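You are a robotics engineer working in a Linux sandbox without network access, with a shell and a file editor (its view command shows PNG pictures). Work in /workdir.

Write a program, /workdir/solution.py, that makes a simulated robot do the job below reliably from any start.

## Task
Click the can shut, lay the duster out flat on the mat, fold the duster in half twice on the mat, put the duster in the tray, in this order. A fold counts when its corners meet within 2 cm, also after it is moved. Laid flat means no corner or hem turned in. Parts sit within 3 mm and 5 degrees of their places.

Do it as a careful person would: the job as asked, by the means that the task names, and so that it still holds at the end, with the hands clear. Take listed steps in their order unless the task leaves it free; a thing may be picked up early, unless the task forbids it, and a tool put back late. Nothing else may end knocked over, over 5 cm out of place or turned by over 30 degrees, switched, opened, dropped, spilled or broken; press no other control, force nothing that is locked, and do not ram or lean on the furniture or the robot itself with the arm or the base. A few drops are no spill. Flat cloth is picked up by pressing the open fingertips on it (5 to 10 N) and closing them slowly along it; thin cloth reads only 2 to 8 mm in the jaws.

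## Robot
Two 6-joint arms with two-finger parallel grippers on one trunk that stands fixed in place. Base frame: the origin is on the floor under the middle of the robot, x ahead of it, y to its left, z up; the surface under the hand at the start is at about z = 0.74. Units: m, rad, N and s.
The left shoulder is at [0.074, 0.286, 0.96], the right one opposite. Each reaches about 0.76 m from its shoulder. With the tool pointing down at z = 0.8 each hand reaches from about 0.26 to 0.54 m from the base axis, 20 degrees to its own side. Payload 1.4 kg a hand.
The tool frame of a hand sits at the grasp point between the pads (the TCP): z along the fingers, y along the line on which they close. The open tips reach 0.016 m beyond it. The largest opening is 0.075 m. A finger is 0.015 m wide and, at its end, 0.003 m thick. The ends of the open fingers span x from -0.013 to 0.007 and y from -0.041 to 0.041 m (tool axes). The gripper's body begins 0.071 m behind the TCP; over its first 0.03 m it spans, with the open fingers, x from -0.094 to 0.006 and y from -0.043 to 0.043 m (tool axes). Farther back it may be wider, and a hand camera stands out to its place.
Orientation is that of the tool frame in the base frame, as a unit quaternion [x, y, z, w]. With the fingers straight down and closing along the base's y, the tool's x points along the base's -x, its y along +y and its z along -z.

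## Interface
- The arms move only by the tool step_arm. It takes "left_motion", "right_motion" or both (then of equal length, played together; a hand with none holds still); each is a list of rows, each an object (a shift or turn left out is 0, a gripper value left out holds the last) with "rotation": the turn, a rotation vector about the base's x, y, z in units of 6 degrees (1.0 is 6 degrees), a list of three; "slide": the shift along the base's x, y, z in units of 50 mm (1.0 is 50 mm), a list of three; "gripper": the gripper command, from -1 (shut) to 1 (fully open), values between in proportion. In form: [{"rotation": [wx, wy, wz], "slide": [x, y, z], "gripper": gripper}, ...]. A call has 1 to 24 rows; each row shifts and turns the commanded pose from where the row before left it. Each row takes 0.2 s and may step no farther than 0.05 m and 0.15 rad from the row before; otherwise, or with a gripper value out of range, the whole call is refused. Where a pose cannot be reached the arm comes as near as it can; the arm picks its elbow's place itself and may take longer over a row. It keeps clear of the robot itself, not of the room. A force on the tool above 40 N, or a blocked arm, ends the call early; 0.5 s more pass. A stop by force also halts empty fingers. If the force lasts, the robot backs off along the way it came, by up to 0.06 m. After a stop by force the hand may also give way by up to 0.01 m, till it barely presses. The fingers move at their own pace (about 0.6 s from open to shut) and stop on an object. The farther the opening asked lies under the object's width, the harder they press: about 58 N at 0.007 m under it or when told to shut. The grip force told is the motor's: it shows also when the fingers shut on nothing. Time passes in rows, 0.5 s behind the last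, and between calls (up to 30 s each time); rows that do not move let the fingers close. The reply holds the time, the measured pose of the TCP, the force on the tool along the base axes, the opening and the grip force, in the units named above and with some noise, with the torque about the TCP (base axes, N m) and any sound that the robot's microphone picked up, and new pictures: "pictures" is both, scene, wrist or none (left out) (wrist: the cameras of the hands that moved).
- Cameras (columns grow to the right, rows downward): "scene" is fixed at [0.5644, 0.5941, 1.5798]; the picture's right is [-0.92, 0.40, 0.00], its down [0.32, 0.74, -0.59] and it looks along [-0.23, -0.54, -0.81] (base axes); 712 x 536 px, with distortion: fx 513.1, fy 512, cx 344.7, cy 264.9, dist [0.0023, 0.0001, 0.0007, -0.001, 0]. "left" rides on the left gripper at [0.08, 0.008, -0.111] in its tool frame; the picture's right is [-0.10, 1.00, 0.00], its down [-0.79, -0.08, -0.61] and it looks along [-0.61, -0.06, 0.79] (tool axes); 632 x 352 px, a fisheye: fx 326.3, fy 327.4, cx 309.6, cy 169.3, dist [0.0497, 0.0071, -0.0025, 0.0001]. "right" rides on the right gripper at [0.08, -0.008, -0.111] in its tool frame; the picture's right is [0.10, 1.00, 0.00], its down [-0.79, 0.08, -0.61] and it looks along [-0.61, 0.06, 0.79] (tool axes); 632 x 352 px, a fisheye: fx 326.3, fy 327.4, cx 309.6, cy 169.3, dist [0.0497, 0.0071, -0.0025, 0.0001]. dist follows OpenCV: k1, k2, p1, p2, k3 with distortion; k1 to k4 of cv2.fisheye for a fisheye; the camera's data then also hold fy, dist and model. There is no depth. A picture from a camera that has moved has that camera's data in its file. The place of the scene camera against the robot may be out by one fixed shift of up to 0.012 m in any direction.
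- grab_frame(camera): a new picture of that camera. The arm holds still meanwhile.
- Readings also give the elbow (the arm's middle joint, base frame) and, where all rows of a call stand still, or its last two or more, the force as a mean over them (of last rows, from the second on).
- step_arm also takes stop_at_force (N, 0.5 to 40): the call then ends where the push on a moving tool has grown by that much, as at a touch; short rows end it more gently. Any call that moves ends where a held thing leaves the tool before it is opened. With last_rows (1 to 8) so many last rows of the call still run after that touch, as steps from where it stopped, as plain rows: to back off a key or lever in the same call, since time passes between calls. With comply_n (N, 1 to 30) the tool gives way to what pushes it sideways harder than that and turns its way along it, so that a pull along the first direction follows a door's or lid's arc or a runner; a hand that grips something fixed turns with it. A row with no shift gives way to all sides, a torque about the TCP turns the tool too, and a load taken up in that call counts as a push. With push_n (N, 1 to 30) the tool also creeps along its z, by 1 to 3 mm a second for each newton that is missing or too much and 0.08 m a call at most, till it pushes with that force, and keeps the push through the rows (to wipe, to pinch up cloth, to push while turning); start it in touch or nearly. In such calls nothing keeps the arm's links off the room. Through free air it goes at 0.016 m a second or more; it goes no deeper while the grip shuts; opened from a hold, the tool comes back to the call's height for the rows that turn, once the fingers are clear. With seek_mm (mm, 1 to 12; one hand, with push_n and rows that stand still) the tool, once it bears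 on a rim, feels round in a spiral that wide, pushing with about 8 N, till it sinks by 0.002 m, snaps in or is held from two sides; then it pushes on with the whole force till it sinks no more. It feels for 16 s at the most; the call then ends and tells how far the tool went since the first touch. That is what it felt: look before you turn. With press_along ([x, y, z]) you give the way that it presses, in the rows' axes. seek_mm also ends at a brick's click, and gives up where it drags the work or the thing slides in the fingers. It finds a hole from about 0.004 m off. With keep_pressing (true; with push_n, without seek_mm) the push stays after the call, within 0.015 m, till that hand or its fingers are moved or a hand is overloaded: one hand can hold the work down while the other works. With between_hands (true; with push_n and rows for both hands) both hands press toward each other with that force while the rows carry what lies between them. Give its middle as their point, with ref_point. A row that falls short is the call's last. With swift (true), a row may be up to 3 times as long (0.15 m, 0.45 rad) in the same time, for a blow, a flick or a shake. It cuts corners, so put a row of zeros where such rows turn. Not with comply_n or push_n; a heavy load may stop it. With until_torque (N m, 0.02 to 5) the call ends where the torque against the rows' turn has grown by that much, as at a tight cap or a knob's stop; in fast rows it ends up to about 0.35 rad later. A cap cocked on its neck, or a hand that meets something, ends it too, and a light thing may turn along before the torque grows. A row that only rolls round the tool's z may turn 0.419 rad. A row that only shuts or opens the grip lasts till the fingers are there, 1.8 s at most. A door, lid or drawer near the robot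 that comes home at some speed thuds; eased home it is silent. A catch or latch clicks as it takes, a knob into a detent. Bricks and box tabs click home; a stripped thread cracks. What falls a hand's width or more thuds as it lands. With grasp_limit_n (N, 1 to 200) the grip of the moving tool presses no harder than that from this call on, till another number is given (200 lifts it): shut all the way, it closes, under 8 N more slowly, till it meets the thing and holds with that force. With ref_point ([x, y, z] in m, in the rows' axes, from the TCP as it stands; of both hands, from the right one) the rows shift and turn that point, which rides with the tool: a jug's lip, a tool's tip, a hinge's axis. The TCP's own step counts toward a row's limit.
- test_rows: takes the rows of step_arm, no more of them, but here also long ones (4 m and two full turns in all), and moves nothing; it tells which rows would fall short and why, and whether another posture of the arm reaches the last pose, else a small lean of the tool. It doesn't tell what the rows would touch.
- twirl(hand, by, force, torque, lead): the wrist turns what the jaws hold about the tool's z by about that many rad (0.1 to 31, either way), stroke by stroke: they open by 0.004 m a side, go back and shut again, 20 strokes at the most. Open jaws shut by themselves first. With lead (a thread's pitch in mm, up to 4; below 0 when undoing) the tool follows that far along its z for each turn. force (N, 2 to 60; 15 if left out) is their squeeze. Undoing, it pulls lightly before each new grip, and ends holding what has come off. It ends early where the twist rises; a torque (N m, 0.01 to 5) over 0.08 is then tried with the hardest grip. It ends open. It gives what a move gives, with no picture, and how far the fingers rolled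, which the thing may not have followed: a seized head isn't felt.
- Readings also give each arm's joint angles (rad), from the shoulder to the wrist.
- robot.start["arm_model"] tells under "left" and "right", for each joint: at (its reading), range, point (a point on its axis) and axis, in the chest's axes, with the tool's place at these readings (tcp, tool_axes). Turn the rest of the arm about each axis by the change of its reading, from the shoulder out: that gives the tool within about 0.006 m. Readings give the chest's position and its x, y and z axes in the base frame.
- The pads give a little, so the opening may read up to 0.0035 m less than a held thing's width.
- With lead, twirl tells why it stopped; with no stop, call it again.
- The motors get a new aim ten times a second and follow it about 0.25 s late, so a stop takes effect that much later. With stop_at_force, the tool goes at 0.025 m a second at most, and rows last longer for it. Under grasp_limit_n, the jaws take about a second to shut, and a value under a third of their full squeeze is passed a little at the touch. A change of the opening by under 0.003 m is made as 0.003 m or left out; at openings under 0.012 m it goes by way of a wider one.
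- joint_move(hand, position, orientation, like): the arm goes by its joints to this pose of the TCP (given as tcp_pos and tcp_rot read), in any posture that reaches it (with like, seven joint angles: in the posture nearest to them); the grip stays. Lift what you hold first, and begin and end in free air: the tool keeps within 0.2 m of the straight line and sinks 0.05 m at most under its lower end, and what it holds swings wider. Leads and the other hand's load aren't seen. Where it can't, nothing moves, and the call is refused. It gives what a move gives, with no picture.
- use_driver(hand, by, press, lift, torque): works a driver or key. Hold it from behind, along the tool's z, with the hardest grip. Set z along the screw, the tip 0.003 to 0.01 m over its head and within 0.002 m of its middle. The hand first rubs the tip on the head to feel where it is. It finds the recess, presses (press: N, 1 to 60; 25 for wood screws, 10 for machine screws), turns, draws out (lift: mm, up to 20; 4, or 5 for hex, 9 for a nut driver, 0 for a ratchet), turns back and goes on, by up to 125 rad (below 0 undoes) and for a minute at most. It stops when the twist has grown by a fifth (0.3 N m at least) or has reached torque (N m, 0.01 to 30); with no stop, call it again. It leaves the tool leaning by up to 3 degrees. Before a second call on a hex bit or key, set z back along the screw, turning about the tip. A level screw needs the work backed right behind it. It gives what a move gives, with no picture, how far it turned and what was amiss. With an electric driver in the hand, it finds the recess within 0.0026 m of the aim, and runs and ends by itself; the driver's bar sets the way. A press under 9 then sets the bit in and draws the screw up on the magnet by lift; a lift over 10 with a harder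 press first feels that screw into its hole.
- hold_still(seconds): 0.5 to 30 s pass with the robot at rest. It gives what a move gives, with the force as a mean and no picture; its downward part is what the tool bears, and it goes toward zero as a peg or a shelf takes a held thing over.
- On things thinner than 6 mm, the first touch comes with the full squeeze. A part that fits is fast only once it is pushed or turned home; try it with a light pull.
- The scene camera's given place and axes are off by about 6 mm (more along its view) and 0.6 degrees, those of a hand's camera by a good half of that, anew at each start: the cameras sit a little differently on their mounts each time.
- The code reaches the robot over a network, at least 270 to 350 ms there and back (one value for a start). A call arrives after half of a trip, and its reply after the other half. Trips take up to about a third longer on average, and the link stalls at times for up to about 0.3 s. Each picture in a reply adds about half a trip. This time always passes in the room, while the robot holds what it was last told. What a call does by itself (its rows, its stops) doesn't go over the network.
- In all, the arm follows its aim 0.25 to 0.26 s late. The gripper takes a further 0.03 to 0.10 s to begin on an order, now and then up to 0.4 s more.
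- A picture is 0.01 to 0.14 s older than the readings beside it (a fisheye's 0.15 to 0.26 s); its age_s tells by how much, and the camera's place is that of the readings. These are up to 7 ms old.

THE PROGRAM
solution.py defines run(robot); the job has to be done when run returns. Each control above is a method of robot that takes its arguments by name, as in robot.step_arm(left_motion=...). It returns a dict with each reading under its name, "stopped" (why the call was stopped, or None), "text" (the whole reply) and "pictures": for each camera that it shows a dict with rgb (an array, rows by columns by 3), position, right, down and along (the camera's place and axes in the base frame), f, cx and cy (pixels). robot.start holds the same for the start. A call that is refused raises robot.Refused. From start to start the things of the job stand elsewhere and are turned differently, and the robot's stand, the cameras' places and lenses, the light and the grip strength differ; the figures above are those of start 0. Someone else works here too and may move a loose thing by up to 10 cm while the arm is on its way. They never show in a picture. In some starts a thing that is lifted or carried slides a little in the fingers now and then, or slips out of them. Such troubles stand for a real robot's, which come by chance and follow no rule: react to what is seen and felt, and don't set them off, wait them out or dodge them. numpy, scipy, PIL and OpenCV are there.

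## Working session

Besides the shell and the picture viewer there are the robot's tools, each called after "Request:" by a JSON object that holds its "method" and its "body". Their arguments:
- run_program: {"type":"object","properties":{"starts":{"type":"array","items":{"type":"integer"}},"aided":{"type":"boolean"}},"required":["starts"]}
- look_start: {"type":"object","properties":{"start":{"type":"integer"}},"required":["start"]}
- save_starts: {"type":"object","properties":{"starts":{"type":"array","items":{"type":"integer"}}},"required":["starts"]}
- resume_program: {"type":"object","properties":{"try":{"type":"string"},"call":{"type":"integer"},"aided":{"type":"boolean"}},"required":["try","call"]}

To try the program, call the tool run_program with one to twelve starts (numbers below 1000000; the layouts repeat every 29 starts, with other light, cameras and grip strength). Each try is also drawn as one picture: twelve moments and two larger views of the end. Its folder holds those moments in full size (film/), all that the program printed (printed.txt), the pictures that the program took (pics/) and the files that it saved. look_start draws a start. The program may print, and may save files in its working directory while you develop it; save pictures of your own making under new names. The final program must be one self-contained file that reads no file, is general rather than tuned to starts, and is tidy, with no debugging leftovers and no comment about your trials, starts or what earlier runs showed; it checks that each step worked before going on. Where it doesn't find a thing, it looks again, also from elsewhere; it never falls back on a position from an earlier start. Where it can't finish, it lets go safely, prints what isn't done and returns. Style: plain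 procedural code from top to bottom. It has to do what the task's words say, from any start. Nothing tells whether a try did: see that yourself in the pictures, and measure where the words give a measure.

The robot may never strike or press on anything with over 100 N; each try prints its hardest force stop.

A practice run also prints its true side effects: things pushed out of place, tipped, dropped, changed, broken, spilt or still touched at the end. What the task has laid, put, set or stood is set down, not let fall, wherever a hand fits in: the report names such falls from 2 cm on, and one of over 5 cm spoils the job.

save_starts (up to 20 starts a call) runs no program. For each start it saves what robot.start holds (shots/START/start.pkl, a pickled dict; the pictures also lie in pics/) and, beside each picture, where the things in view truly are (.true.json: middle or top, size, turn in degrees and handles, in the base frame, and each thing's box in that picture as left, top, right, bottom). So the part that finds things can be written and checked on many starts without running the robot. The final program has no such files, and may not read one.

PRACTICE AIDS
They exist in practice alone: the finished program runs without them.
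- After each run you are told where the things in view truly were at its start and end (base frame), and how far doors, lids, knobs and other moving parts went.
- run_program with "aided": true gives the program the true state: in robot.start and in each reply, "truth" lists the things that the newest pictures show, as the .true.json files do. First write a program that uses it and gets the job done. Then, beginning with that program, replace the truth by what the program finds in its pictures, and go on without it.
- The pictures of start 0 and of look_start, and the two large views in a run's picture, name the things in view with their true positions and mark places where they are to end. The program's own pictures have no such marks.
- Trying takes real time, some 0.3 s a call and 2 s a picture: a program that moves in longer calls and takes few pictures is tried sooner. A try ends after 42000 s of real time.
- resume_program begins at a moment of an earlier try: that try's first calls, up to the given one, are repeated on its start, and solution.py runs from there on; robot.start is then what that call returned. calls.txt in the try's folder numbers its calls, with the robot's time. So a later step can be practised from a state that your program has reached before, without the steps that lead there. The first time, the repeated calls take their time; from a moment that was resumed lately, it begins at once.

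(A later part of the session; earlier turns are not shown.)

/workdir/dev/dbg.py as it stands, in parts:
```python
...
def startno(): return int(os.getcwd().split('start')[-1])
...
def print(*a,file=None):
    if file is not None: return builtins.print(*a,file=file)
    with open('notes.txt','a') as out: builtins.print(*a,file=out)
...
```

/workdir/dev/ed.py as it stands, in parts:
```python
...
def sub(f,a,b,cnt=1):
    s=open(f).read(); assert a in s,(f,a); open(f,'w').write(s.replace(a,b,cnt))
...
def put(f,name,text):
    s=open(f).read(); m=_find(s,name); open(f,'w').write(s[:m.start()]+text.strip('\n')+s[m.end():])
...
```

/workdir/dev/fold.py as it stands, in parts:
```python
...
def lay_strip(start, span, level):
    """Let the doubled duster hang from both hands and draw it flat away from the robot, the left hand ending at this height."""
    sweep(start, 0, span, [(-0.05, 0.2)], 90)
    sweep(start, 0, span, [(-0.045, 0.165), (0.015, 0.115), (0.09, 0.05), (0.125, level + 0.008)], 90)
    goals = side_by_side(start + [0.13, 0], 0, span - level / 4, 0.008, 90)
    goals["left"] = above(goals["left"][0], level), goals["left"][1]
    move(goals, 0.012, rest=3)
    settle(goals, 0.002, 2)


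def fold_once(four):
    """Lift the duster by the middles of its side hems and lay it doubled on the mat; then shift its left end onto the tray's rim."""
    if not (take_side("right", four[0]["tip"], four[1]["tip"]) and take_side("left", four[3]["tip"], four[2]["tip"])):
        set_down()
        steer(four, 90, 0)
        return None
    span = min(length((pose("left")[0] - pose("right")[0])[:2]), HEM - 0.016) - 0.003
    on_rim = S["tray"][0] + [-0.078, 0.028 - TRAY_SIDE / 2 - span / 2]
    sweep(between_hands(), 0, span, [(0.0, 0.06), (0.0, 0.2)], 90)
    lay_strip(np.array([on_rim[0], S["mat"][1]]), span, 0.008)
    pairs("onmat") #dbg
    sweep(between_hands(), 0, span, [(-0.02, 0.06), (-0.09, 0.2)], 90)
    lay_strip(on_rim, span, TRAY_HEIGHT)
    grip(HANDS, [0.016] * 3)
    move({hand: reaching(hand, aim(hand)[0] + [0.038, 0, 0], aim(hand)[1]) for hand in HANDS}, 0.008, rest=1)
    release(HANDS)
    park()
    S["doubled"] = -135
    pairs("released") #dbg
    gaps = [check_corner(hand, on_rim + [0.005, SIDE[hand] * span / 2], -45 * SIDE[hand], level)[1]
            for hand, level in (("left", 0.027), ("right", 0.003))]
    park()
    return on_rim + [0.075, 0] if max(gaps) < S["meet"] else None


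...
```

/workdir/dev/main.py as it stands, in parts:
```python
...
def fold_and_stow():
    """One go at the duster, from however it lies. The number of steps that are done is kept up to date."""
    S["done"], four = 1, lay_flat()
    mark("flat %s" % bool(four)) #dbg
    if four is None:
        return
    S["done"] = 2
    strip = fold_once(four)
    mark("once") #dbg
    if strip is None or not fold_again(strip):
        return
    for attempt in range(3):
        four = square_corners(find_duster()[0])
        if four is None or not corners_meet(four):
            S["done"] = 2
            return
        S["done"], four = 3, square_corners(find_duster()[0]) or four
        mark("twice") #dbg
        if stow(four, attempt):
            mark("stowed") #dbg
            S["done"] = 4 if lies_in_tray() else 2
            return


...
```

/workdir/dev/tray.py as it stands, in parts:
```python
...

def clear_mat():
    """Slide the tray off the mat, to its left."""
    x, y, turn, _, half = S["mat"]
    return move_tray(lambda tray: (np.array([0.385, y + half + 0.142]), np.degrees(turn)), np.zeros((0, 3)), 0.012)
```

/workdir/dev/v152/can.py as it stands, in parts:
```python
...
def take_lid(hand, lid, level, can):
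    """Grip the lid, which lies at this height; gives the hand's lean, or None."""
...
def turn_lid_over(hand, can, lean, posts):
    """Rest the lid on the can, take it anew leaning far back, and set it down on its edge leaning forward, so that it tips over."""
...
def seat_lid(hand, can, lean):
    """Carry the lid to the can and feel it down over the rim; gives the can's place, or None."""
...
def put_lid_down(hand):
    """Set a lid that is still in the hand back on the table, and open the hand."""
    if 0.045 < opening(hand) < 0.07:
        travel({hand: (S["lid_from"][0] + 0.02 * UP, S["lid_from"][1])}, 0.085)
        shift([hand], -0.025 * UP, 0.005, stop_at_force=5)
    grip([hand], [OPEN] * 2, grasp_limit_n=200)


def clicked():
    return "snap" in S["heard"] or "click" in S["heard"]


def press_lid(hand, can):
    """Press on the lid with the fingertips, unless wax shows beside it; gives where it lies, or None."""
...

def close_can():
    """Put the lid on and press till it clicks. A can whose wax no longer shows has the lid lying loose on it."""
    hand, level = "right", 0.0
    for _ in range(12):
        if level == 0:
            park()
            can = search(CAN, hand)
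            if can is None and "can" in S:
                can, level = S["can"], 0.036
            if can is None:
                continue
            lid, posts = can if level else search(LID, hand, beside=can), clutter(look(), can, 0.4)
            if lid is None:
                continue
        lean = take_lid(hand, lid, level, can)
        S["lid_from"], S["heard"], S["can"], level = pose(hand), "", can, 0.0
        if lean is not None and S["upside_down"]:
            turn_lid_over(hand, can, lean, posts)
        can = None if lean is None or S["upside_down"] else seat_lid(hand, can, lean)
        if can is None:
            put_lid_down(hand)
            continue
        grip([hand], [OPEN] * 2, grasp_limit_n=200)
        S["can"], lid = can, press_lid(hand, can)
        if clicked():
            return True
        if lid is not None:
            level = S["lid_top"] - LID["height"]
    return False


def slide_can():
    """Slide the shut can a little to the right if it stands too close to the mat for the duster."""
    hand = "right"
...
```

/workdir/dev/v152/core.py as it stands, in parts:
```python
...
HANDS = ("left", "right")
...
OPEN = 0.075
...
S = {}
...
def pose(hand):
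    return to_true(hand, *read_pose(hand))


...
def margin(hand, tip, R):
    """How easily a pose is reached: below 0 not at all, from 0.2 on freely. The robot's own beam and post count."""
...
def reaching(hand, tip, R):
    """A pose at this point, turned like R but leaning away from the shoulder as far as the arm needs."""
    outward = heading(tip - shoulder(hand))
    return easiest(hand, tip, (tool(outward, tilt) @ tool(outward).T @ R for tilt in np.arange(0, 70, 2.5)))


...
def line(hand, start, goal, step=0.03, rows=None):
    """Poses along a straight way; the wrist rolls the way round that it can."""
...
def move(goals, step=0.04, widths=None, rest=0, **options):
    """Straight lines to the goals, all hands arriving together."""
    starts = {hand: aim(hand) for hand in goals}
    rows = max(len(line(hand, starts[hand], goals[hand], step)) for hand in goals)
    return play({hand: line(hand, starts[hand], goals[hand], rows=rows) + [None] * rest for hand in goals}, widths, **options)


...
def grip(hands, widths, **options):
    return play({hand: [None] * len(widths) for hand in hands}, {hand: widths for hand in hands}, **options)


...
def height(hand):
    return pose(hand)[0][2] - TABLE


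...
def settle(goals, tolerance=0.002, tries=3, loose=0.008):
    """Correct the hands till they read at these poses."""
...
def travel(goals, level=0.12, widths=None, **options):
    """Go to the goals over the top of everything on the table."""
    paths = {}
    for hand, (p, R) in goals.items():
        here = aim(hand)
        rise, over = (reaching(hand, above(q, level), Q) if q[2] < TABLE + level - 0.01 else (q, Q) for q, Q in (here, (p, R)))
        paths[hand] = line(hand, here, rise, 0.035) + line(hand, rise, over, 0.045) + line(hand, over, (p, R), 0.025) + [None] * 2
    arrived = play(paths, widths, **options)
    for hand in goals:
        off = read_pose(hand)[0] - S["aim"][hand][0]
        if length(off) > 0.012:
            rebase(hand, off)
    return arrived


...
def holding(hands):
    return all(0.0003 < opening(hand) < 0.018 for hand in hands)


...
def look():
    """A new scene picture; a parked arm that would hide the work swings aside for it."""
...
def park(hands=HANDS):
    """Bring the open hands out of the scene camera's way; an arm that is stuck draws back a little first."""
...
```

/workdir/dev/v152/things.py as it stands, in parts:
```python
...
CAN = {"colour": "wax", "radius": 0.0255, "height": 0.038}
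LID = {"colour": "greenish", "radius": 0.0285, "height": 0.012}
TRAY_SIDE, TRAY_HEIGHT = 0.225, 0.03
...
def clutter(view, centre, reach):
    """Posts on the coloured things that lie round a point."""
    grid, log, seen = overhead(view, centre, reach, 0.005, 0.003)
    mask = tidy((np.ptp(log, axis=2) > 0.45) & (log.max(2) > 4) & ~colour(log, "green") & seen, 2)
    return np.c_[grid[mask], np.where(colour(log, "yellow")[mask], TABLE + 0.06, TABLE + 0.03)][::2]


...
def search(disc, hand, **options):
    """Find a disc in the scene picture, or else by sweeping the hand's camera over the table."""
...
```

View /workdir/tmp/a.png

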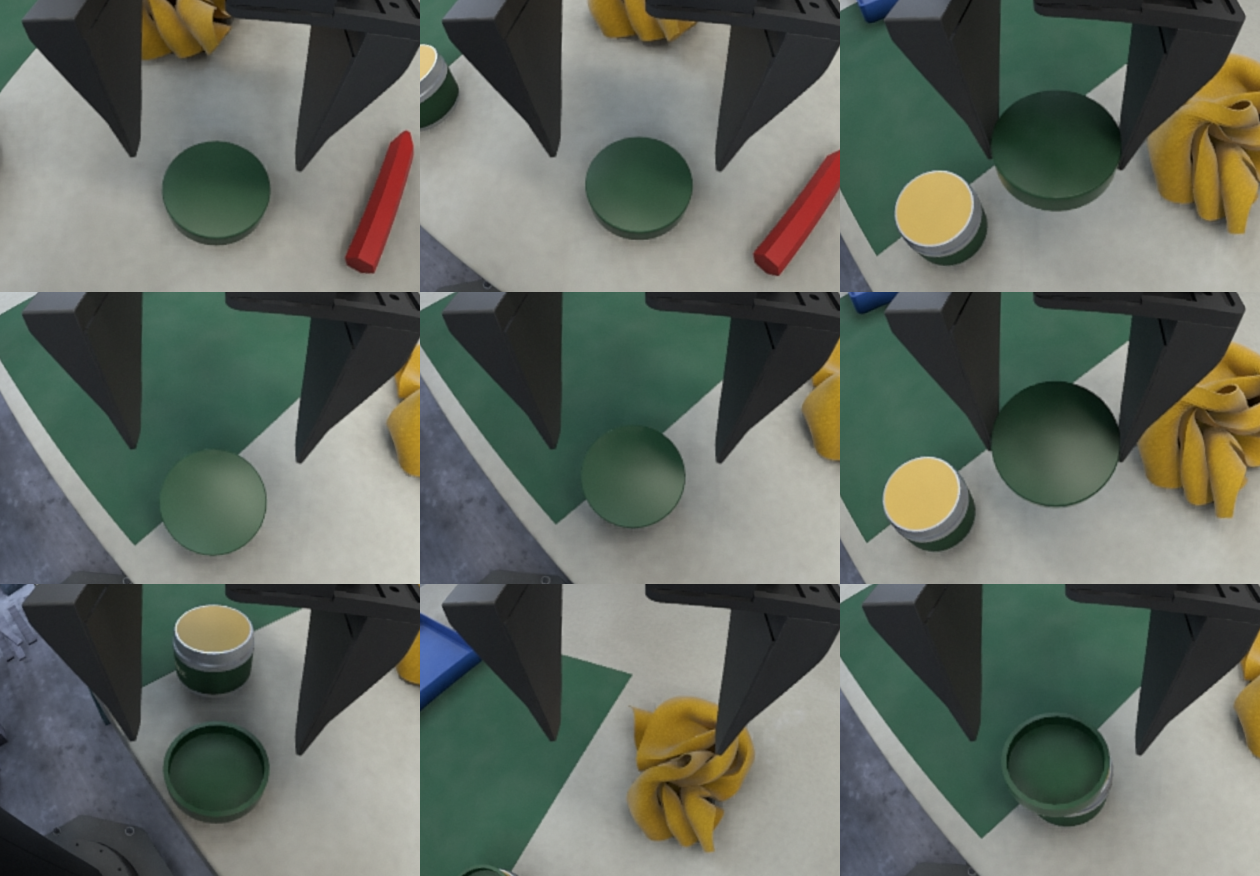

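```bash
cd /workdir/dev; awk '$1>4500 && $1<4625' ../runs/152_start1002/log.txt | grep -v "look<\|settle<\|lower<" | cut -c1-230 | tail -32; grep -n "middle" ../runs/152_start1002/notes.txt | tail -3; ls ../runs/152_start1002/*.jpg | tail -12 | xargs -n1 basename | tr '\n' ' '
```

```text
4522 shut<pinch r [448 -73   1] d[ -7  -5 -14] y-266 p-0 r-1.5 f[1 1 9] o2.1  
4524 pinch<take_side r [440 -74  14] d[ 2 -4  0] y-266 p0 r1.0 f[ 0  0 -2] o2.1  
4525 take_side<fold_once r [440 -74  24] d[ 2 -4  0] y-266 p-0 r1.1 f[ 0  0 -1] o2.1  
4531 travel<hover l [416 203 130] d[-1  3  0] y-85 p0 r-0.0 f[-4  2  0] o75.0  
4534 travel<take_side l [411 196  41] d[ 0  4 -1] y-84 p-0 r-0.0 f[-1 -1  1] o46.0  
4540 press<pinch l [411 200  -1] d[ -1   6 -14] y-85 p-0 r-0.1 f[-2 -1  7] o46.0  
4548 shut<pinch l [415 200   0] d[ -5   6 -14] y-85 p-0 r0.8 f[-1  0  9] o2.1  
4549 pinch<take_side l [410 201  23] d[0 5 0] y-85 p-0 r-0.1 f[ 0  0 -2] o2.1  
4551 take_side<fold_once l [409 202  33] d[1 4 0] y-85 p-0 r-0.3 f[ 0 -1 -2] o2.1  
4554 sweep<fold_once l [425 196 200] d[1 5 0] y-90 p-0 r-0.3 f[ 1 -2 -1] o2.1 r [426 -70 203] d[ 0 -4 -3] y90 p4 r-5.5 f[ 1  0 -1] o2.1  
4557 sweep<fold_once l [259 189 201] d[ 0  3 -1] y-89 p-0 r-0.5 f[ 2 -1  1] o2.1 r [258 -80 203] d[ 1 -2 -3] y-270 p-0 r0.8 f[2 3 0] o2.1  
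4558 sweep<fold_once l [260 190 187] d[0 0 0] y-89 p-0 r-0.4 f[0 0 2] o2.1 r [260 -79 185] d[0 0 0] y-270 p-0 r0.8 f[0 0 1] o2.1  
4560 fold_once<fold_and_stow l [262 188 187] d[-3  2  1] y-89 p0 r0.0 f[1 0 2] o16.2 r [262 -76 185] d[-2 -3  1] y-270 p0 r0.5 f[0 0 1] o16.2  
4562 fold_once<fold_and_stow l [299 189 183] d[-1  1  4] y-90 p-0 r-0.4 f[-4  2 -1] o16.2 r [299 -79 179] d[-1  0  7] y-270 p-1 r1.6 f[-4 -3 -1] o16.2  
4563 release<fold_once l [300 189 183] d[-2  1  5] y-90 p-0 r-0.5 f[-3  1 -1] o16.2 r [299 -79 179] d[-1  1  7] y-270 p-1 r1.7 f[-3 -2 -1] o16.2  
4565 release<fold_once l [301 188 242] d[-3  2  5] y-90 p1 r1.7 f[ 0  0 -2] o16.2 r [302 -79 238] d[-3  0  7] y-269 p4 r-4.0 f[ 0  1 -1] o16.2  
4568 set_down<find_duster l [297 191   9] d[ 1 -1  6] y-90 p0 r1.2 f[0 0 1] o16.2 r [301 -81   7] d[-2  3  8] y-269 p4 r-3.8 f[0 0 1] o16.2  
4570 release<set_down l [298 190   9] d[1 0 6] y-90 p1 r1.5 f[0 0 2] o16.2 r [301 -81   7] d[-2  2  8] y-269 p4 r-4.0 f[0 0 1] o16.2  
4572 release<set_down l [299 189  69] d[-2  2  6] y-90 p1 r2.0 f[ 0  0 -2] o16.2 r [298 -84  67] d[-4  0  8] y-269 p5 r-4.3 f[ 0  0 -2] o16.2  
4576 travel<park l [219 408 225] d[1 2 5] y19 p-0 r0.0 f[-2 -2 -2] o75.0 r [ 222 -408  223] d[-2 -2  7] y-19 p-0 r0.8 f[-2  2 -2] o74.8  
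4584 travel<hover r [ 370 -203  232] d[-3 -3  7] y18 p10 r0.7 f[-3 -1 -2] o74.8  
4588 travel<park r [ 223 -413  227] d[-3  3  3] y-20 p0 r0.3 f[-1  0  0] o74.8  
4591 travel<hover l [333 127 233] d[-1  4  5] y-33 p10 r-0.4 f[-3  2 -2] o75.0  
4595 travel<park l [218 410 224] d[2 0 6] y20 p-0 r-0.1 f[-1 -1 -2] o75.0  
4597 travel<hover r [ 313 -329  232] d[-1  1  7] y-6 p9 r0.1 f[-2  0 -2] o74.8  
4600 travel<park r [ 221 -412  224] d[-1  2  6] y-20 p-1 r0.4 f[0 0 1] o74.8  
4602 travel<hover l [333 339 245] d[ 1 -1  5] y7 p5 r0.0 f[-3 -1 -2] o75.0  
4605 travel<park l [218 408 225] d[2 2 5] y19 p-1 r-0.1 f[3 1 2] o75.0  
4607 travel<park l [218 408 225] d[2 2 5] y19 p-1 r-0.1 f[2 1 1] o75.0 r [ 220 -412  224] d[0 2 6] y-20 p-1 r0.4 f[0 0 1] o74.8  
4609 travel<park l [218 408 225] d[2 2 5] y19 p-1 r-0.1 f[3 0 1] o75.0 r [ 220 -412  224] d[0 2 6] y-20 p-1 r0.4 f[ 1 -1  1] o74.8  
4615 travel<park l [219 407 224] d[1 3 6] y19 p-1 r-0.0 f[-3 -1 -1] o75.0 r [ 220 -412  224] d[0 2 6] y-20 p-1 r0.4 f[0 0 1] o74.8  
4623 travel<hover r [ 371 -201  232] d[-5 -6  7] y18 p10 r0.7 f[-2 -1 -1] o74.8  
261: middle l got 436 surplus -7:862
334: middle r got 442 surplus 3:867
338: middle l got 432 surplus 2:852
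s072_truly_t=4425.jpg s073_truly_t=4448.jpg s074_truly_t=4476.jpg s075_truly_t=4502.jpg w004_once.jpg w005_once.jpg w036_once.jpg w037_once.jpg w041_twice.jpg w042_twice.jpg w062_once.jpg w063_once.jpg 
```

```bash
cd /workdir/runs; grep -h "d\[0 0 0\].*d\[0 0 0\]" 14[5-9]_*/log.txt 15[0-2]_*/log.txt | grep -v STOP | grep -v "settle<\|park\|survey" | cut -c1-190 | head -30; grep -l "out of reach" */*.txt | head -5; grep -h -o ".\{80\}out of reach.\{200\}" */*.txt | sort | uniq | head -5
```

```text
1350 travel<stand r [296  60  79] d[0 0 0] y71 p1 r0.0 f[-2 -5  0] o20.0 l [277 273  37] d[0 0 0] y-49 p-0 r-1.4 f[0 1 2] o19.6   right hand out of reach, approached as far as the arm can: r
1140 travel<stand r [282 -40  84] d[0 0 0] y46 p-2 r1.2 f[-2 -2  0] o19.6 l [273 182  87] d[0 0 0] y-37 p-0 r-0.2 f[-2  2 -1] o19.6   left hand out of reach, approached as far as the arm can
923 travel<stand r [263 -53  38] d[0 0 0] y37 p-1 r-0.3 f[0 0 1] o19.8 l [268 179  82] d[0 0 0] y-68 p-1 r-1.1 f[-1  1  0] o20.3   left hand out of reach, approached as far as the arm can: r
1438 travel<stand r [292 -52  82] d[0 0 0] y44 p-0 r0.6 f[-3 -3  0] o19.6 l [300 156  61] d[0 0 0] y-34 p-0 r-0.9 f[ 0 -1  1] o19.9   right hand out of reach, approached as far as the arm ca
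1663 travel<stand r [302   2  60] d[0 0 0] y44 p1 r0.0 f[-1  1  1] o20.1 l [297 221  82] d[0 0 0] y-57 p1 r-1.4 f[-2  1  0] o19.6   left hand out of reach, approached as far as the arm can: 
4060 steer<lay_flat l [318 128  41] d[0 0 0] y35 p0 r-0.9 f[ 0  1 -1] o0.0 r [553 -20   4] d[0 0 0] y63 p13 r-10.2 f[2 2 0] o0.0  
4558 sweep<fold_once l [260 190 187] d[0 0 0] y-89 p-0 r-0.4 f[0 0 2] o2.1 r [260 -79 185] d[0 0 0] y-270 p-0 r0.8 f[0 0 1] o2.1  
1080 fold_once<fold_and_stow l [489 239   8] d[0 0 0] y-90 p-0 r0.2 f[-4  0  1] o16.2 r [484 -27   5] d[0 0 0] y-270 p1 r-0.2 f[-2 -2  2] o16.2  
1576 travel<stand r [308   5  39] d[0 0 0] y33 p-1 r0.2 f[ 0 -1  2] o20.4 l [304 226  48] d[0 0 0] y-62 p-1 r-2.0 f[0 0 1] o20.2  
1676 fold_once<fold_and_stow l [489 239   5] d[0 0 0] y-90 p0 r0.3 f[-4  0  2] o16.2 r [489 -35   5] d[0 0 0] y-270 p0 r-0.4 f[-3 -1  2] o16.2  
2229 travel<stand r [307  10  78] d[0 0 0] y75 p-0 r0.7 f[-2 -4  0] o20.2 l [319 221  39] d[0 0 0] y-36 p0 r-0.8 f[0 0 1] o20.2  
2230 spread<leave_corners r [307   9  84] d[0 0 0] y75 p-1 r1.0 f[-2 -2 -2] o20.2 l [316 222  52] d[0 0 0] y-36 p-1 r-1.0 f[ 0  0 -1] o20.2  
2558 fold_once<fold_and_stow l [492 241   9] d[0 0 0] y-90 p-0 r0.4 f[-4  2  1] o16.2 r [488 -30   8] d[0 0 0] y90 p1 r-1.1 f[-2 -2  1] o16.2  
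3331 travel<stand r [348  13  64] d[0 0 0] y57 p-1 r0.4 f[0 0 0] o19.9 l [313 227  41] d[0 0 0] y-40 p-1 r-2.1 f[0 0 1] o19.9  
4870 travel<stand r [329  13  73] d[0 0 0] y45 p-1 r1.0 f[-3 -3 -1] o19.9 l [306 235  60] d[0 0 0] y-53 p-0 r-1.2 f[-1  1  1] o20.4  
2299 travel<stand r [331   1  29] d[0 0 0] y45 p-1 r-0.3 f[0 1 2] o20.3 l [304 219  79] d[0 0 0] y-60 p0 r-0.3 f[-1  1  0] o20.2  
2300 spread<leave_corners r [331   2  30] d[0 0 0] y45 p-1 r-0.2 f[0 0 0] o20.3 l [312 216  95] d[0 0 0] y-61 p1 r0.2 f[ 0  0 -1] o20.2  
339 travel<stand r [315  -2  80] d[0 0 0] y64 p-2 r1.0 f[-2 -2 -1] o19.8 l [307 211  39] d[0 0 0] y-45 p-0 r-1.5 f[0 0 1] o20.5  
3266 travel<stand r [314 -10  88] d[0 0 0] y44 p-2 r1.0 f[-3 -3  0] o19.5 l [306 210  58] d[0 0 0] y-52 p-1 r-0.7 f[-1  0  2] o20.5  
038_start5/log.txt
040_start5/log.txt
043_start5/log.txt
048_start5/log.txt
049_start5/log.txt
  0] o19.7 l [295 236  89] d[0 0 0] y-60 p0 r-1.0 f[-2  1  0] o19.6   left hand out of reach, approached as far as the arm can: row 13 (row 13: the arm would meet the other arm; short by 0.013 m and 0.07 rad) right hand out of reach, approached as far as the arm can: row 13 (row 13: the arm 
 0] o19.8 l [302 184  90] d[0 0 0] y-47 p-0 r-0.3 f[-3  2  0] o20.4   left hand out of reach, approached as far as the arm can: row 11 (row 11: the arm would meet the other arm; short by 0.019 m and 0.07 rad) right hand out of reach, approached as far as the arm can: row 11 (row 11: the arm 
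blocked (hand on the other arm); the commanded pose is now the measu  left hand out of reach, approached as far as the arm can: row 1 (row 1: the arm would meet the other arm; short by 0.011 m and 0.0 rad) right hand out of reach, approached as far as the arm can: row 1 (row 1: the arm would
```

```bash
cd /workdir/dev; cat > x.py <<'E'
exec(open('ed.py').read())
sub('core.py','''        paths[hand] = line(hand, here, rise, 0.035) + line(hand, rise, over, 0.045) + line(hand, over, (p, R), 0.025) + [None] * 2''',
'''        across = [q if margin(hand, *q) > 0.08 else reaching(hand, *q) for q in line(hand, rise, over, 0.045)]
        paths[hand] = line(hand, here, rise, 0.035) + across + line(hand, across[-1], (p, R), 0.025) + [None] * 2''')
sub('fold.py','''    move(goals, 0.012, rest=3)
    settle(goals, 0.002, 2)
''','''    move(goals, 0.012, rest=3)
    return settle(goals, 0.002, 2, loose=0.015) and holding(HANDS)
''')
sub('fold.py','''    lay_strip(np.array([on_rim[0], S["mat"][1]]), span, 0.008)
''','''    if not lay_strip(np.array([on_rim[0], S["mat"][1]]), span, 0.008):
        return None
''')
sub('fold.py','''    lay_strip(on_rim, span, TRAY_HEIGHT)
''','''    if not lay_strip(on_rim, span, TRAY_HEIGHT):
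        return None
''')
put('can.py','close_can','''
def close_can():
    """Put the lid on and press till it clicks. A lid that lies loose on the can goes back to the table, to be gripped level."""
    hand, level = "right", 0.0
    for _ in range(16):
        if level == 0:
            park()
            can = search(CAN, hand)
            if can is None and "can" in S:
                can, level = S["can"], 0.036
            if can is None:
                continue
            lid, posts = can if level else search(LID, hand, beside=can), clutter(look(), can, 0.4)
            if lid is None:
                continue
        lean, loose = take_lid(hand, lid, level, can), level > 0
        S["heard"], S["can"], level = "", can, 0.0
        if not loose:
            S["lid_from"] = pose(hand)
        if lean is not None and S["upside_down"]:
            turn_lid_over(hand, can, lean, posts)
        can = None if lean is None or loose or S["upside_down"] else seat_lid(hand, can, lean)
        if can is None:
            put_lid_down(hand)
            continue
        grip([hand], [OPEN] * 2, grasp_limit_n=200)
        S["can"], lid = can, press_lid(hand, can)
        if clicked():
            return True
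        if lid is not None:
            level = S["lid_top"] - LID["height"]
    return False
''')
E
python3 x.py; cd ../runs; for r in 14[0-9] 15[0-2]; do :; done; for d in 1[1-5]?_start*; do n=$(grep -c "seat_lid<close_can" $d/log.txt 2>/dev/null); k=$(grep -c "^askew" $d/notes.txt 2>/dev/null); echo "$n/$k"; done | sort | uniq -c; grep -h -B1 "seat_lid<close_can" 14[5-9]_*/log.txt 15[0-2]_*/log.txt | grep -v "^--" | awk '{ $1=""; print }' | cut -c1-150 | sed -e 's/ d\[.*o5[0-9.]*//; s/STOP stopped in row . (right hand)://; s/seat_lid<close_can r//; s/settle<seat_lid r//' | cut -c1-40 | paste - - | head -70
```

```text
      1 0/
     39 0/0
     58 1/1
      4 2/1
      5 2/2
      2 3/1
      2 3/2
      1 4/3
      1 9/6
  [ 283 -101 48]	  [ 285 -100 38] the right tool went sin
  [285 -99 47]	  [ 287 -102 36] the right tool went sin
  [275 -26 46]	  [275 -25 32]  it sank and bears again,
  [242 -98 47]	  [244 -98 30] the right tool went since
  [276 -80 46]	  [276 -75 32] the right tool went since
  [ 345 -138 47]	  [ 346 -137 30]  it sank and bears agai
  [ 379 -150 47]	  [ 376 -152 34]  it sank and bears agai
  [ 395 -363 47]	  [ 396 -364 34]  it sank and bears agai
  [ 353 -148 46]	  [ 355 -148 30] the right tool went sin
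  [ 288 -117 47]	  [ 288 -119 33]  it sank and bears agai
  [ 206 -105 47]	  [ 205 -105 33]  it sank and bears agai
  [ 371 -135 47]	  [ 373 -137 30] the right tool went sin
  [ 310 -272 46]	  [ 310 -272 33]  it sank and bears agai
  [316 -92 46]	  [314 -96 33] the right tool went since
  [ 293 -111 48]	  [ 298 -109 37]
  [ 291 -112 46]	  [ 299 -110 36]
  [ 286 -117 47]	  [ 283 -121 39]  it sank and bears agai
  [ 287 -118 47]	  [ 289 -116 33]  it sank and bears agai
  [ 210 -106 47]	  [ 212 -106 35]  it sank and bears agai
  [ 376 -135 46]	  [ 378 -137 37]  it sank and bears agai
  [ 378 -136 47]	  [ 378 -137 35]  it sank and bears agai
  [ 313 -275 46]	  [ 313 -276 34]  it sank and bears agai
  [311 -92 46]	  [306 -96 35]  it sank and bears again,
  [311 -88 47]	  [322 -83 33]
  [312 -83 47]	  [326 -76 35]
  [ 314 -241 47]	  [ 316 -241 33]  it sank and bears agai
  [345 -64 47]	  [344 -65 35]  it sank and bears again,
  [ 365 -222 47]	  [ 375 -222 34]
  [ 367 -222 46]	  [ 373 -223 31]
  [410 -88 47]	  [412 -88 31]  it sank and bears again,
  [ 311 -191 47]	  [ 311 -188 34]
  [323 -25 46]	  [323 -26 33]  it sank and bears again,
  [ 400 -120 46]	  [ 402 -120 31]  it sank and bears agai
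```

```bash
cd /workdir/dev; cat > x.py <<'E'
exec(open('ed.py').read())
sub('can.py','if can is None and "can" in S:','if can is None and "lid_from" in S:')
sub('can.py','''        if not loose:
''','''        if height(hand) < 0.02:
''')
sub('main.py','''    strip = fold_once(four)
''','''    clear_mat()
    strip = fold_once(four)
''')
E
python3 x.py; cat > e51.py <<'E'
V={}; LIMIT=700
def setup(): V.update(high=(0.05,0.075)[startno()%2]); print(V)
E
./m.sh e51.py; mkdir -p v159; cp core.py things.py can.py tray.py see.py cloth.py fold.py main.py v159/
```

```text
dups ['play', 'fold_once', 'report', 'pairs']
shadow cloth in layer_gap
undefined run {'refusal'}
```

Request:
{"method": "run_program", "body": {"starts": [164,165,166,167,168,169,170,171,172,173,174,175], "aided": true}}

```text
start 164: the program ran to its end; ended at 670 s after 318 calls; force stops 0; side effects: none; picture: runs/159_start164/film.png
truly, at the start (base frame, m): wax can middle [0.321, -0.241, 0.759], turned -106.0 degrees; wax can lid middle [0.329, -0.331, 0.746], turned -148.0 degrees; duster middle [0.474, -0.296, 0.761], its own corners [[0.412, -0.23, 0.741], [0.376, -0.315, 0.75], [0.533, -0.272, 0.742], [0.533, -0.213, 0.755]], 24% lying open; mat top [0.41, 0.005, 0.74], turned -90.0 degrees; tray top [0.494, 0.267, 0.744], turned -84.0 degrees; crayon middle [0.321, -0.461, 0.748], turned -20.0 degrees; tray middle [0.494, 0.267, 0.755], turned -84.0 degrees
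truly, at the end (base frame, m): wax can middle [0.321, -0.241, 0.759], turned -106.0 degrees; wax can lid middle [0.321, -0.241, 0.777], turned -144.0 degrees; duster middle [0.502, 0.259, 0.748], its own corners [[0.466, 0.166, 0.754], [0.465, 0.173, 0.762], [0.461, 0.17, 0.745], [0.46, 0.169, 0.747]], 26% lying open; mat top [0.41, 0.005, 0.74], turned -90.0 degrees; tray top [0.498, 0.26, 0.744], turned -85.0 degrees; crayon middle [0.321, -0.461, 0.748], turned -20.0 degrees; tray middle [0.498, 0.26, 0.755], turned -85.0 degrees; blue shorts middle [0.425, -0.725, 0.766], its own corners (two of the hem, then the upper outer ends) [[0.453, -0.648, 0.741], [0.461, -0.825, 0.741], [0.42, -0.714, 0.761], [0.45, -0.705, 0.768]], the middle of its top edge [0.465, -0.654, 0.765], 21% lying open

start 165: the program ran to its end; ended at 835 s after 377 calls; force stops 1, the hardest at 40 N; side effects: none; picture: runs/159_start165/film.png
truly, at the start (base frame, m): wax can middle [0.355, -0.06, 0.759], turned 106.0 degrees; wax can lid middle [0.39, -0.178, 0.746], turned -72.0 degrees; duster middle [0.555, -0.017, 0.762], its own corners [[0.512, 0.039, 0.741], [0.462, -0.021, 0.759], [0.62, -0.007, 0.741], [0.636, 0.04, 0.749]], 24% lying open; mat top [0.46, 0.205, 0.74], turned -90.0 degrees; tray top [0.506, 0.413, 0.744], turned -95.0 degrees; crayon middle [0.371, -0.261, 0.748], turned -20.0 degrees; tray middle [0.506, 0.413, 0.755], turned -95.0 degrees
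truly, at the end (base frame, m): wax can middle [0.358, -0.059, 0.759], turned 105.0 degrees; wax can lid middle [0.358, -0.059, 0.777], turned -64.0 degrees; duster middle [0.436, 0.218, 0.745], its own corners [[0.577, 0.27, 0.754], [0.306, 0.358, 0.741], [0.3, 0.077, 0.742], [0.56, 0.125, 0.741]], 76% lying open; mat top [0.46, 0.205, 0.74], turned -90.0 degrees; tray top [0.503, 0.417, 0.744], turned -95.0 degrees; crayon middle [0.371, -0.261, 0.748], turned -20.0 degrees; blue shorts middle [0.475, -0.525, 0.766], its own corners (two of the hem, then the upper outer ends) [[0.503, -0.448, 0.741], [0.511, -0.625, 0.741], [0.47, -0.514, 0.761], [0.5, -0.505, 0.768]], the middle of its top edge [0.515, -0.454, 0.765], 21% lying open; tray middle [0.503, 0.417, 0.755], turned -95.0 degrees

start 166: the program ran to its end; ended at 595 s after 282 calls; force stops 0; side effects: none; picture: runs/159_start166/film.png
truly, at the start (base frame, m): wax can middle [0.376, -0.226, 0.759], turned 168.0 degrees; wax can lid middle [0.322, -0.085, 0.746], turned -122.0 degrees; duster middle [0.544, -0.151, 0.762], its own corners [[0.505, -0.119, 0.741], [0.457, -0.181, 0.756], [0.578, -0.111, 0.757], [0.607, -0.052, 0.745]], 21% lying open; mat top [0.41, 0.155, 0.74], turned -90.0 degrees; tray top [0.441, 0.404, 0.744], turned -129.0 degrees; crayon middle [0.321, -0.311, 0.748], turned -20.0 degrees; tray middle [0.441, 0.404, 0.755], turned -129.0 degrees
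truly, at the end (base frame, m): wax can middle [0.376, -0.225, 0.759], turned 168.0 degrees; wax can lid middle [0.376, -0.225, 0.777], turned -148.0 degrees; duster middle [0.457, 0.403, 0.749], its own corners [[0.5, 0.301, 0.75], [0.475, 0.312, 0.747], [0.478, 0.313, 0.745], [0.435, 0.337, 0.76]], 26% lying open; mat top [0.41, 0.155, 0.74], turned -90.0 degrees; tray top [0.451, 0.405, 0.744], turned -38.0 degrees; crayon middle [0.321, -0.311, 0.748], turned -20.0 degrees; tray middle [0.451, 0.405, 0.755], turned -38.0 degrees; blue shorts middle [0.425, -0.575, 0.766], its own corners (two of the hem, then the upper outer ends) [[0.453, -0.498, 0.741], [0.461, -0.675, 0.741], [0.42, -0.564, 0.761], [0.45, -0.555, 0.768]], the middle of its top edge [0.465, -0.504, 0.765], 21% lying open

start 167: the program ran to its end; ended at 917 s after 411 calls; force stops 0; side effects: none; picture: runs/159_start167/film.png
truly, at the start (base frame, m): wax can middle [0.406, -0.088, 0.759], turned 66.0 degrees; wax can lid middle [0.335, -0.253, 0.746], turned -135.0 degrees; duster middle [0.525, -0.137, 0.759], its own corners [[0.47, -0.1, 0.741], [0.438, -0.184, 0.763], [0.589, -0.113, 0.741], [0.549, -0.025, 0.743]], 25% lying open; mat top [0.46, 0.105, 0.74], turned -90.0 degrees; tray top [0.492, 0.333, 0.744], turned -110.0 degrees; crayon middle [0.371, -0.361, 0.748], turned -20.0 degrees; blue shorts middle [0.475, -0.625, 0.766], its own corners (two of the hem, then the upper outer ends) [[0.503, -0.548, 0.741], [0.511, -0.725, 0.741], [0.47, -0.614, 0.761], [0.5, -0.605, 0.768]], the middle of its top edge [0.515, -0.554, 0.765], 21% lying open; tray middle [0.492, 0.333, 0.755], turned -110.0 degrees
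truly, at the end (base frame, m): wax can middle [0.409, -0.115, 0.759], turned 65.0 degrees; wax can lid middle [0.409, -0.115, 0.777], turned -124.0 degrees; duster middle [0.491, 0.326, 0.749], its own corners [[0.408, 0.26, 0.752], [0.41, 0.267, 0.764], [0.414, 0.276, 0.745], [0.415, 0.276, 0.746]], 26% lying open; mat top [0.46, 0.105, 0.74], turned -90.0 degrees; tray top [0.497, 0.327, 0.744], turned -112.0 degrees; crayon middle [0.371, -0.361, 0.748], turned -20.0 degrees; tray middle [0.497, 0.327, 0.755], turned -112.0 degrees; blue shorts middle [0.475, -0.625, 0.766], its own corners (two of the hem, then the upper outer ends) [[0.503, -0.548, 0.741], [0.511, -0.725, 0.741], [0.47, -0.614, 0.761], [0.5, -0.605, 0.768]], the middle of its top edge [0.515, -0.554, 0.765], 21% lying open

start 168: the program ran to its end; ended at 905 s after 409 calls; force stops 0; side effects: none; picture: runs/159_start168/film.png
truly, at the start (base frame, m): wax can middle [0.309, -0.183, 0.759], turned 25.0 degrees; wax can lid middle [0.305, -0.274, 0.746], turned 74.0 degrees; duster middle [0.497, -0.127, 0.759], its own corners [[0.429, -0.117, 0.741], [0.433, -0.198, 0.759], [0.544, -0.089, 0.741], [0.487, -0.021, 0.742]], 24% lying open; mat top [0.46, 0.105, 0.74], turned -90.0 degrees; tray top [0.512, 0.312, 0.744], turned -67.0 degrees; crayon middle [0.371, -0.361, 0.748], turned -20.0 degrees; tray middle [0.512, 0.312, 0.755], turned -67.0 degrees
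truly, at the end (base frame, m): wax can middle [0.309, -0.184, 0.759], turned 25.0 degrees; wax can lid middle [0.309, -0.184, 0.777], turned 148.0 degrees; duster middle [0.383, 0.129, 0.748], its own corners [[0.313, 0.041, 0.749], [0.314, 0.042, 0.742], [0.317, 0.045, 0.741], [0.344, 0.254, 0.749]], 31% lying open; mat top [0.46, 0.105, 0.74], turned -90.0 degrees; tray top [0.504, 0.311, 0.744], turned -69.0 degrees; crayon middle [0.371, -0.361, 0.748], turned -20.0 degrees; tray middle [0.504, 0.311, 0.755], turned -69.0 degrees; blue shorts middle [0.475, -0.625, 0.766], its own corners (two of the hem, then the upper outer ends) [[0.503, -0.548, 0.741], [0.511, -0.725, 0.741], [0.47, -0.614, 0.761], [0.5, -0.605, 0.768]], the middle of its top edge [0.515, -0.554, 0.765], 21% lying open

start 169: the program ran to its end; ended at 949 s after 439 calls; force stops 0; side effects: none; picture: runs/159_start169/film.png
truly, at the start (base frame, m): wax can middle [0.318, -0.021, 0.759], turned -106.0 degrees; wax can lid middle [0.482, -0.193, 0.746], turned -25.0 degrees; duster middle [0.539, -0.009, 0.76], its own corners [[0.496, 0.059, 0.741], [0.443, -0.007, 0.764], [0.589, 0.01, 0.741], [0.602, 0.061, 0.743]], 22% lying open; mat top [0.46, 0.205, 0.74], turned -90.0 degrees; tray top [0.419, 0.401, 0.744], turned -95.0 degrees; blue shorts middle [0.475, -0.525, 0.766], its own corners (two of the hem, then the upper outer ends) [[0.503, -0.448, 0.741], [0.511, -0.625, 0.741], [0.47, -0.514, 0.761], [0.5, -0.505, 0.768]], the middle of its top edge [0.515, -0.454, 0.765], 21% lying open; crayon middle [0.371, -0.261, 0.748], turned -20.0 degrees; tray middle [0.419, 0.401, 0.755], turned -95.0 degrees
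truly, at the end (base frame, m): wax can middle [0.319, -0.021, 0.759], turned -106.0 degrees; wax can lid middle [0.319, -0.021, 0.777], turned 11.0 degrees; duster middle [0.439, 0.196, 0.744], its own corners [[0.307, 0.306, 0.741], [0.557, 0.33, 0.755], [0.584, 0.066, 0.741], [0.291, 0.072, 0.752]], 79% lying open; mat top [0.46, 0.205, 0.74], turned -90.0 degrees; tray top [0.423, 0.408, 0.745], turned -95.0 degrees; tray middle [0.423, 0.409, 0.756], turned -95.0 degrees; crayon middle [0.371, -0.261, 0.748], turned -20.0 degrees; blue shorts middle [0.475, -0.525, 0.766], its own corners (two of the hem, then the upper outer ends) [[0.503, -0.448, 0.741], [0.511, -0.625, 0.741], [0.47, -0.514, 0.761], [0.5, -0.505, 0.768]], the middle of its top edge [0.515, -0.454, 0.765], 21% lying open

start 170: the program ran to its end; ended at 632 s after 293 calls; force stops 0; side effects: none; picture: runs/159_start170/film.png
truly, at the start (base frame, m): wax can middle [0.404, -0.12, 0.759], turned 11.0 degrees; wax can lid middle [0.319, -0.197, 0.746], turned 72.0 degrees; duster middle [0.549, -0.21, 0.759], its own corners [[0.487, -0.192, 0.741], [0.477, -0.282, 0.752], [0.594, -0.165, 0.744], [0.561, -0.095, 0.744]], 25% lying open; mat top [0.46, 0.105, 0.74], turned -90.0 degrees; tray top [0.425, 0.307, 0.744], turned -79.0 degrees; crayon middle [0.371, -0.361, 0.748], turned -20.0 degrees; tray middle [0.425, 0.307, 0.755], turned -79.0 degrees
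truly, at the end (base frame, m): wax can middle [0.404, -0.12, 0.759], turned 11.0 degrees; wax can lid middle [0.404, -0.12, 0.777], turned 79.0 degrees; duster middle [0.414, 0.3, 0.748], its own corners [[0.364, 0.224, 0.764], [0.351, 0.221, 0.746], [0.354, 0.226, 0.756], [0.359, 0.215, 0.754]], 26% lying open; mat top [0.46, 0.105, 0.74], turned -90.0 degrees; tray top [0.428, 0.305, 0.744], turned -80.0 degrees; crayon middle [0.371, -0.361, 0.748], turned -20.0 degrees; tray middle [0.428, 0.305, 0.755], turned -80.0 degrees; blue shorts middle [0.475, -0.625, 0.766], its own corners (two of the hem, then the upper outer ends) [[0.503, -0.548, 0.741], [0.511, -0.725, 0.741], [0.47, -0.614, 0.761], [0.5, -0.605, 0.768]], the middle of its top edge [0.515, -0.554, 0.765], 21% lying open

start 171: the program ran to its end; ended at 1041 s after 490 calls; force stops 0; side effects: none; picture: runs/159_start171/film.png
truly, at the start (base frame, m): wax can middle [0.322, -0.033, 0.759], turned 123.0 degrees; wax can lid middle [0.417, -0.166, 0.746], turned 133.0 degrees; duster middle [0.557, -0.016, 0.76], its own corners [[0.5, 0.011, 0.741], [0.481, -0.077, 0.749], [0.591, 0.024, 0.75], [0.57, 0.087, 0.742]], 23% lying open; mat top [0.46, 0.205, 0.74], turned -90.0 degrees; tray top [0.44, 0.409, 0.744], turned -108.0 degrees; blue shorts middle [0.475, -0.525, 0.766], its own corners (two of the hem, then the upper outer ends) [[0.503, -0.448, 0.741], [0.511, -0.625, 0.741], [0.47, -0.514, 0.761], [0.5, -0.505, 0.768]], the middle of its top edge [0.515, -0.454, 0.765], 21% lying open; crayon middle [0.371, -0.261, 0.748], turned -20.0 degrees; tray middle [0.44, 0.409, 0.755], turned -108.0 degrees
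truly, at the end (base frame, m): wax can middle [0.321, -0.033, 0.759], turned 123.0 degrees; wax can lid middle [0.321, -0.033, 0.777], turned 159.0 degrees; duster middle [0.433, 0.207, 0.747], its own corners [[0.312, 0.059, 0.741], [0.534, 0.105, 0.773], [0.536, 0.319, 0.769], [0.303, 0.334, 0.741]], 67% lying open; mat top [0.46, 0.205, 0.74], turned -90.0 degrees; tray top [0.436, 0.411, 0.744], turned -108.0 degrees; crayon middle [0.371, -0.261, 0.748], turned -20.0 degrees; tray middle [0.436, 0.411, 0.755], turned -108.0 degrees; blue shorts middle [0.475, -0.525, 0.766], its own corners (two of the hem, then the upper outer ends) [[0.503, -0.448, 0.741], [0.511, -0.625, 0.741], [0.47, -0.514, 0.761], [0.5, -0.505, 0.768]], the middle of its top edge [0.515, -0.454, 0.765], 21% lying open

start 172: the program ran to its end; ended at 759 s after 353 calls; force stops 0; side effects: none; picture: runs/159_start172/film.png
truly, at the start (base frame, m): wax can middle [0.293, -0.144, 0.759], turned -44.0 degrees; wax can lid middle [0.296, -0.275, 0.746], turned 81.0 degrees; duster middle [0.507, -0.128, 0.76], its own corners [[0.45, -0.121, 0.741], [0.437, -0.204, 0.765], [0.527, -0.095, 0.755], [0.493, -0.025, 0.751]], 22% lying open; mat top [0.41, 0.055, 0.74], turned -90.0 degrees; tray top [0.403, 0.322, 0.744], turned -104.0 degrees; crayon middle [0.321, -0.411, 0.748], turned -20.0 degrees; tray middle [0.403, 0.322, 0.755], turned -104.0 degrees; blue shorts middle [0.425, -0.675, 0.766], its own corners (two of the hem, then the upper outer ends) [[0.453, -0.598, 0.741], [0.461, -0.775, 0.741], [0.42, -0.664, 0.761], [0.45, -0.655, 0.768]], the middle of its top edge [0.465, -0.604, 0.765], 21% lying open
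truly, at the end (base frame, m): wax can middle [0.295, -0.166, 0.759], turned -43.0 degrees; wax can lid middle [0.295, -0.166, 0.777], turned 146.0 degrees; duster middle [0.395, 0.322, 0.748], its own corners [[0.306, 0.294, 0.745], [0.307, 0.294, 0.747], [0.313, 0.251, 0.75], [0.324, 0.256, 0.764]], 29% lying open; mat top [0.41, 0.055, 0.74], turned -90.0 degrees; tray top [0.402, 0.317, 0.744], turned -104.0 degrees; crayon middle [0.321, -0.411, 0.748], turned -20.0 degrees; tray middle [0.402, 0.317, 0.755], turned -104.0 degrees; blue shorts middle [0.425, -0.675, 0.766], its own corners (two of the hem, then the upper outer ends) [[0.453, -0.598, 0.741], [0.461, -0.775, 0.741], [0.42, -0.664, 0.761], [0.45, -0.655, 0.768]], the middle of its top edge [0.465, -0.604, 0.765], 21% lying open

start 173: the program ran to its end; ended at 850 s after 386 calls; force stops 0; side effects: none; picture: runs/159_start173/film.png
truly, at the start (base frame, m): wax can middle [0.283, -0.196, 0.759], turned -30.0 degrees; wax can lid middle [0.217, -0.286, 0.746], turned 5.0 degrees; duster middle [0.442, -0.257, 0.759], its own corners [[0.388, -0.241, 0.741], [0.372, -0.327, 0.752], [0.493, -0.225, 0.742], [0.449, -0.146, 0.744]], 24% lying open; mat top [0.36, 0.005, 0.74], turned -90.0 degrees; tray top [0.429, 0.245, 0.744], turned -64.0 degrees; crayon middle [0.272, -0.461, 0.748], turned -20.0 degrees; tray middle [0.429, 0.245, 0.755], turned -64.0 degrees
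truly, at the end (base frame, m): wax can middle [0.289, -0.216, 0.759], turned -30.0 degrees; wax can lid middle [0.289, -0.216, 0.777], turned 63.0 degrees; duster middle [0.409, 0.005, 0.746], its own corners [[0.29, 0.151, 0.741], [0.53, 0.144, 0.758], [0.528, -0.072, 0.741], [0.27, -0.132, 0.754]], 80% lying open; mat top [0.36, 0.005, 0.74], turned -90.0 degrees; tray top [0.431, 0.238, 0.744], turned -63.0 degrees; crayon middle [0.272, -0.461, 0.748], turned -20.0 degrees; tray middle [0.431, 0.238, 0.755], turned -63.0 degrees; blue shorts middle [0.375, -0.725, 0.766], its own corners (two of the hem, then the upper outer ends) [[0.403, -0.648, 0.741], [0.411, -0.825, 0.741], [0.371, -0.714, 0.761], [0.4, -0.704, 0.768]], the middle of its top edge [0.416, -0.653, 0.765], 21% lying open

start 174: the program ran to its end; ended at 777 s after 348 calls; force stops 1, the hardest at 40 N; side effects: none; picture: runs/159_start174/film.png
truly, at the start (base frame, m): wax can middle [0.321, -0.156, 0.759], turned -100.0 degrees; wax can lid middle [0.328, -0.326, 0.746], turned 99.0 degrees; duster middle [0.478, -0.141, 0.76], its own corners [[0.409, -0.117, 0.741], [0.409, -0.22, 0.752], [0.515, -0.112, 0.741], [0.473, -0.033, 0.742]], 24% lying open; mat top [0.41, 0.055, 0.74], turned -90.0 degrees; tray top [0.426, 0.296, 0.744], turned -91.0 degrees; crayon middle [0.321, -0.411, 0.748], turned -20.0 degrees; tray middle [0.426, 0.296, 0.755], turned -91.0 degrees
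truly, at the end (base frame, m): wax can middle [0.323, -0.167, 0.759], turned -100.0 degrees; wax can lid middle [0.323, -0.167, 0.777], turned 119.0 degrees; duster middle [0.378, 0.052, 0.746], its own corners [[0.37, 0.133, 0.761], [0.541, -0.063, 0.741], [0.252, -0.098, 0.746], [0.241, 0.191, 0.741]], 77% lying open; mat top [0.41, 0.055, 0.74], turned -90.0 degrees; tray top [0.433, 0.291, 0.744], turned -89.0 degrees; crayon middle [0.321, -0.411, 0.748], turned -20.0 degrees; tray middle [0.433, 0.291, 0.755], turned -89.0 degrees; blue shorts middle [0.425, -0.675, 0.766], its own corners (two of the hem, then the upper outer ends) [[0.453, -0.598, 0.741], [0.461, -0.775, 0.741], [0.42, -0.664, 0.761], [0.45, -0.655, 0.768]], the middle of its top edge [0.465, -0.604, 0.765], 21% lying open

start 175: the program ran to its end; ended at 727 s after 347 calls; force stops 0; side effects: none; picture: runs/159_start175/film.png
truly, at the start (base frame, m): wax can middle [0.304, -0.135, 0.759], turned 50.0 degrees; wax can lid middle [0.271, -0.26, 0.746], turned -110.0 degrees; duster middle [0.491, -0.223, 0.758], its own corners [[0.411, -0.182, 0.741], [0.413, -0.289, 0.749], [0.54, -0.182, 0.742], [0.506, -0.112, 0.741]], 25% lying open; mat top [0.41, 0.055, 0.74], turned -90.0 degrees; tray top [0.461, 0.342, 0.744], turned -100.0 degrees; crayon middle [0.321, -0.411, 0.748], turned -20.0 degrees; tray middle [0.461, 0.342, 0.755], turned -100.0 degrees
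truly, at the end (base frame, m): wax can middle [0.308, -0.165, 0.759], turned 51.0 degrees; wax can lid middle [0.308, -0.165, 0.777], turned -91.0 degrees; duster middle [0.455, 0.33, 0.749], its own corners [[0.39, 0.267, 0.757], [0.38, 0.264, 0.745], [0.381, 0.264, 0.747], [0.384, 0.262, 0.759]], 26% lying open; mat top [0.41, 0.055, 0.74], turned -90.0 degrees; tray top [0.463, 0.34, 0.744], turned -100.0 degrees; crayon middle [0.321, -0.411, 0.748], turned -20.0 degrees; tray middle [0.463, 0.34, 0.755], turned -100.0 degrees; blue shorts middle [0.425, -0.675, 0.766], its own corners (two of the hem, then the upper outer ends) [[0.453, -0.598, 0.741], [0.461, -0.775, 0.741], [0.42, -0.664, 0.761], [0.45, -0.655, 0.768]], the middle of its top edge [0.465, -0.604, 0.765], 21% lying open
```

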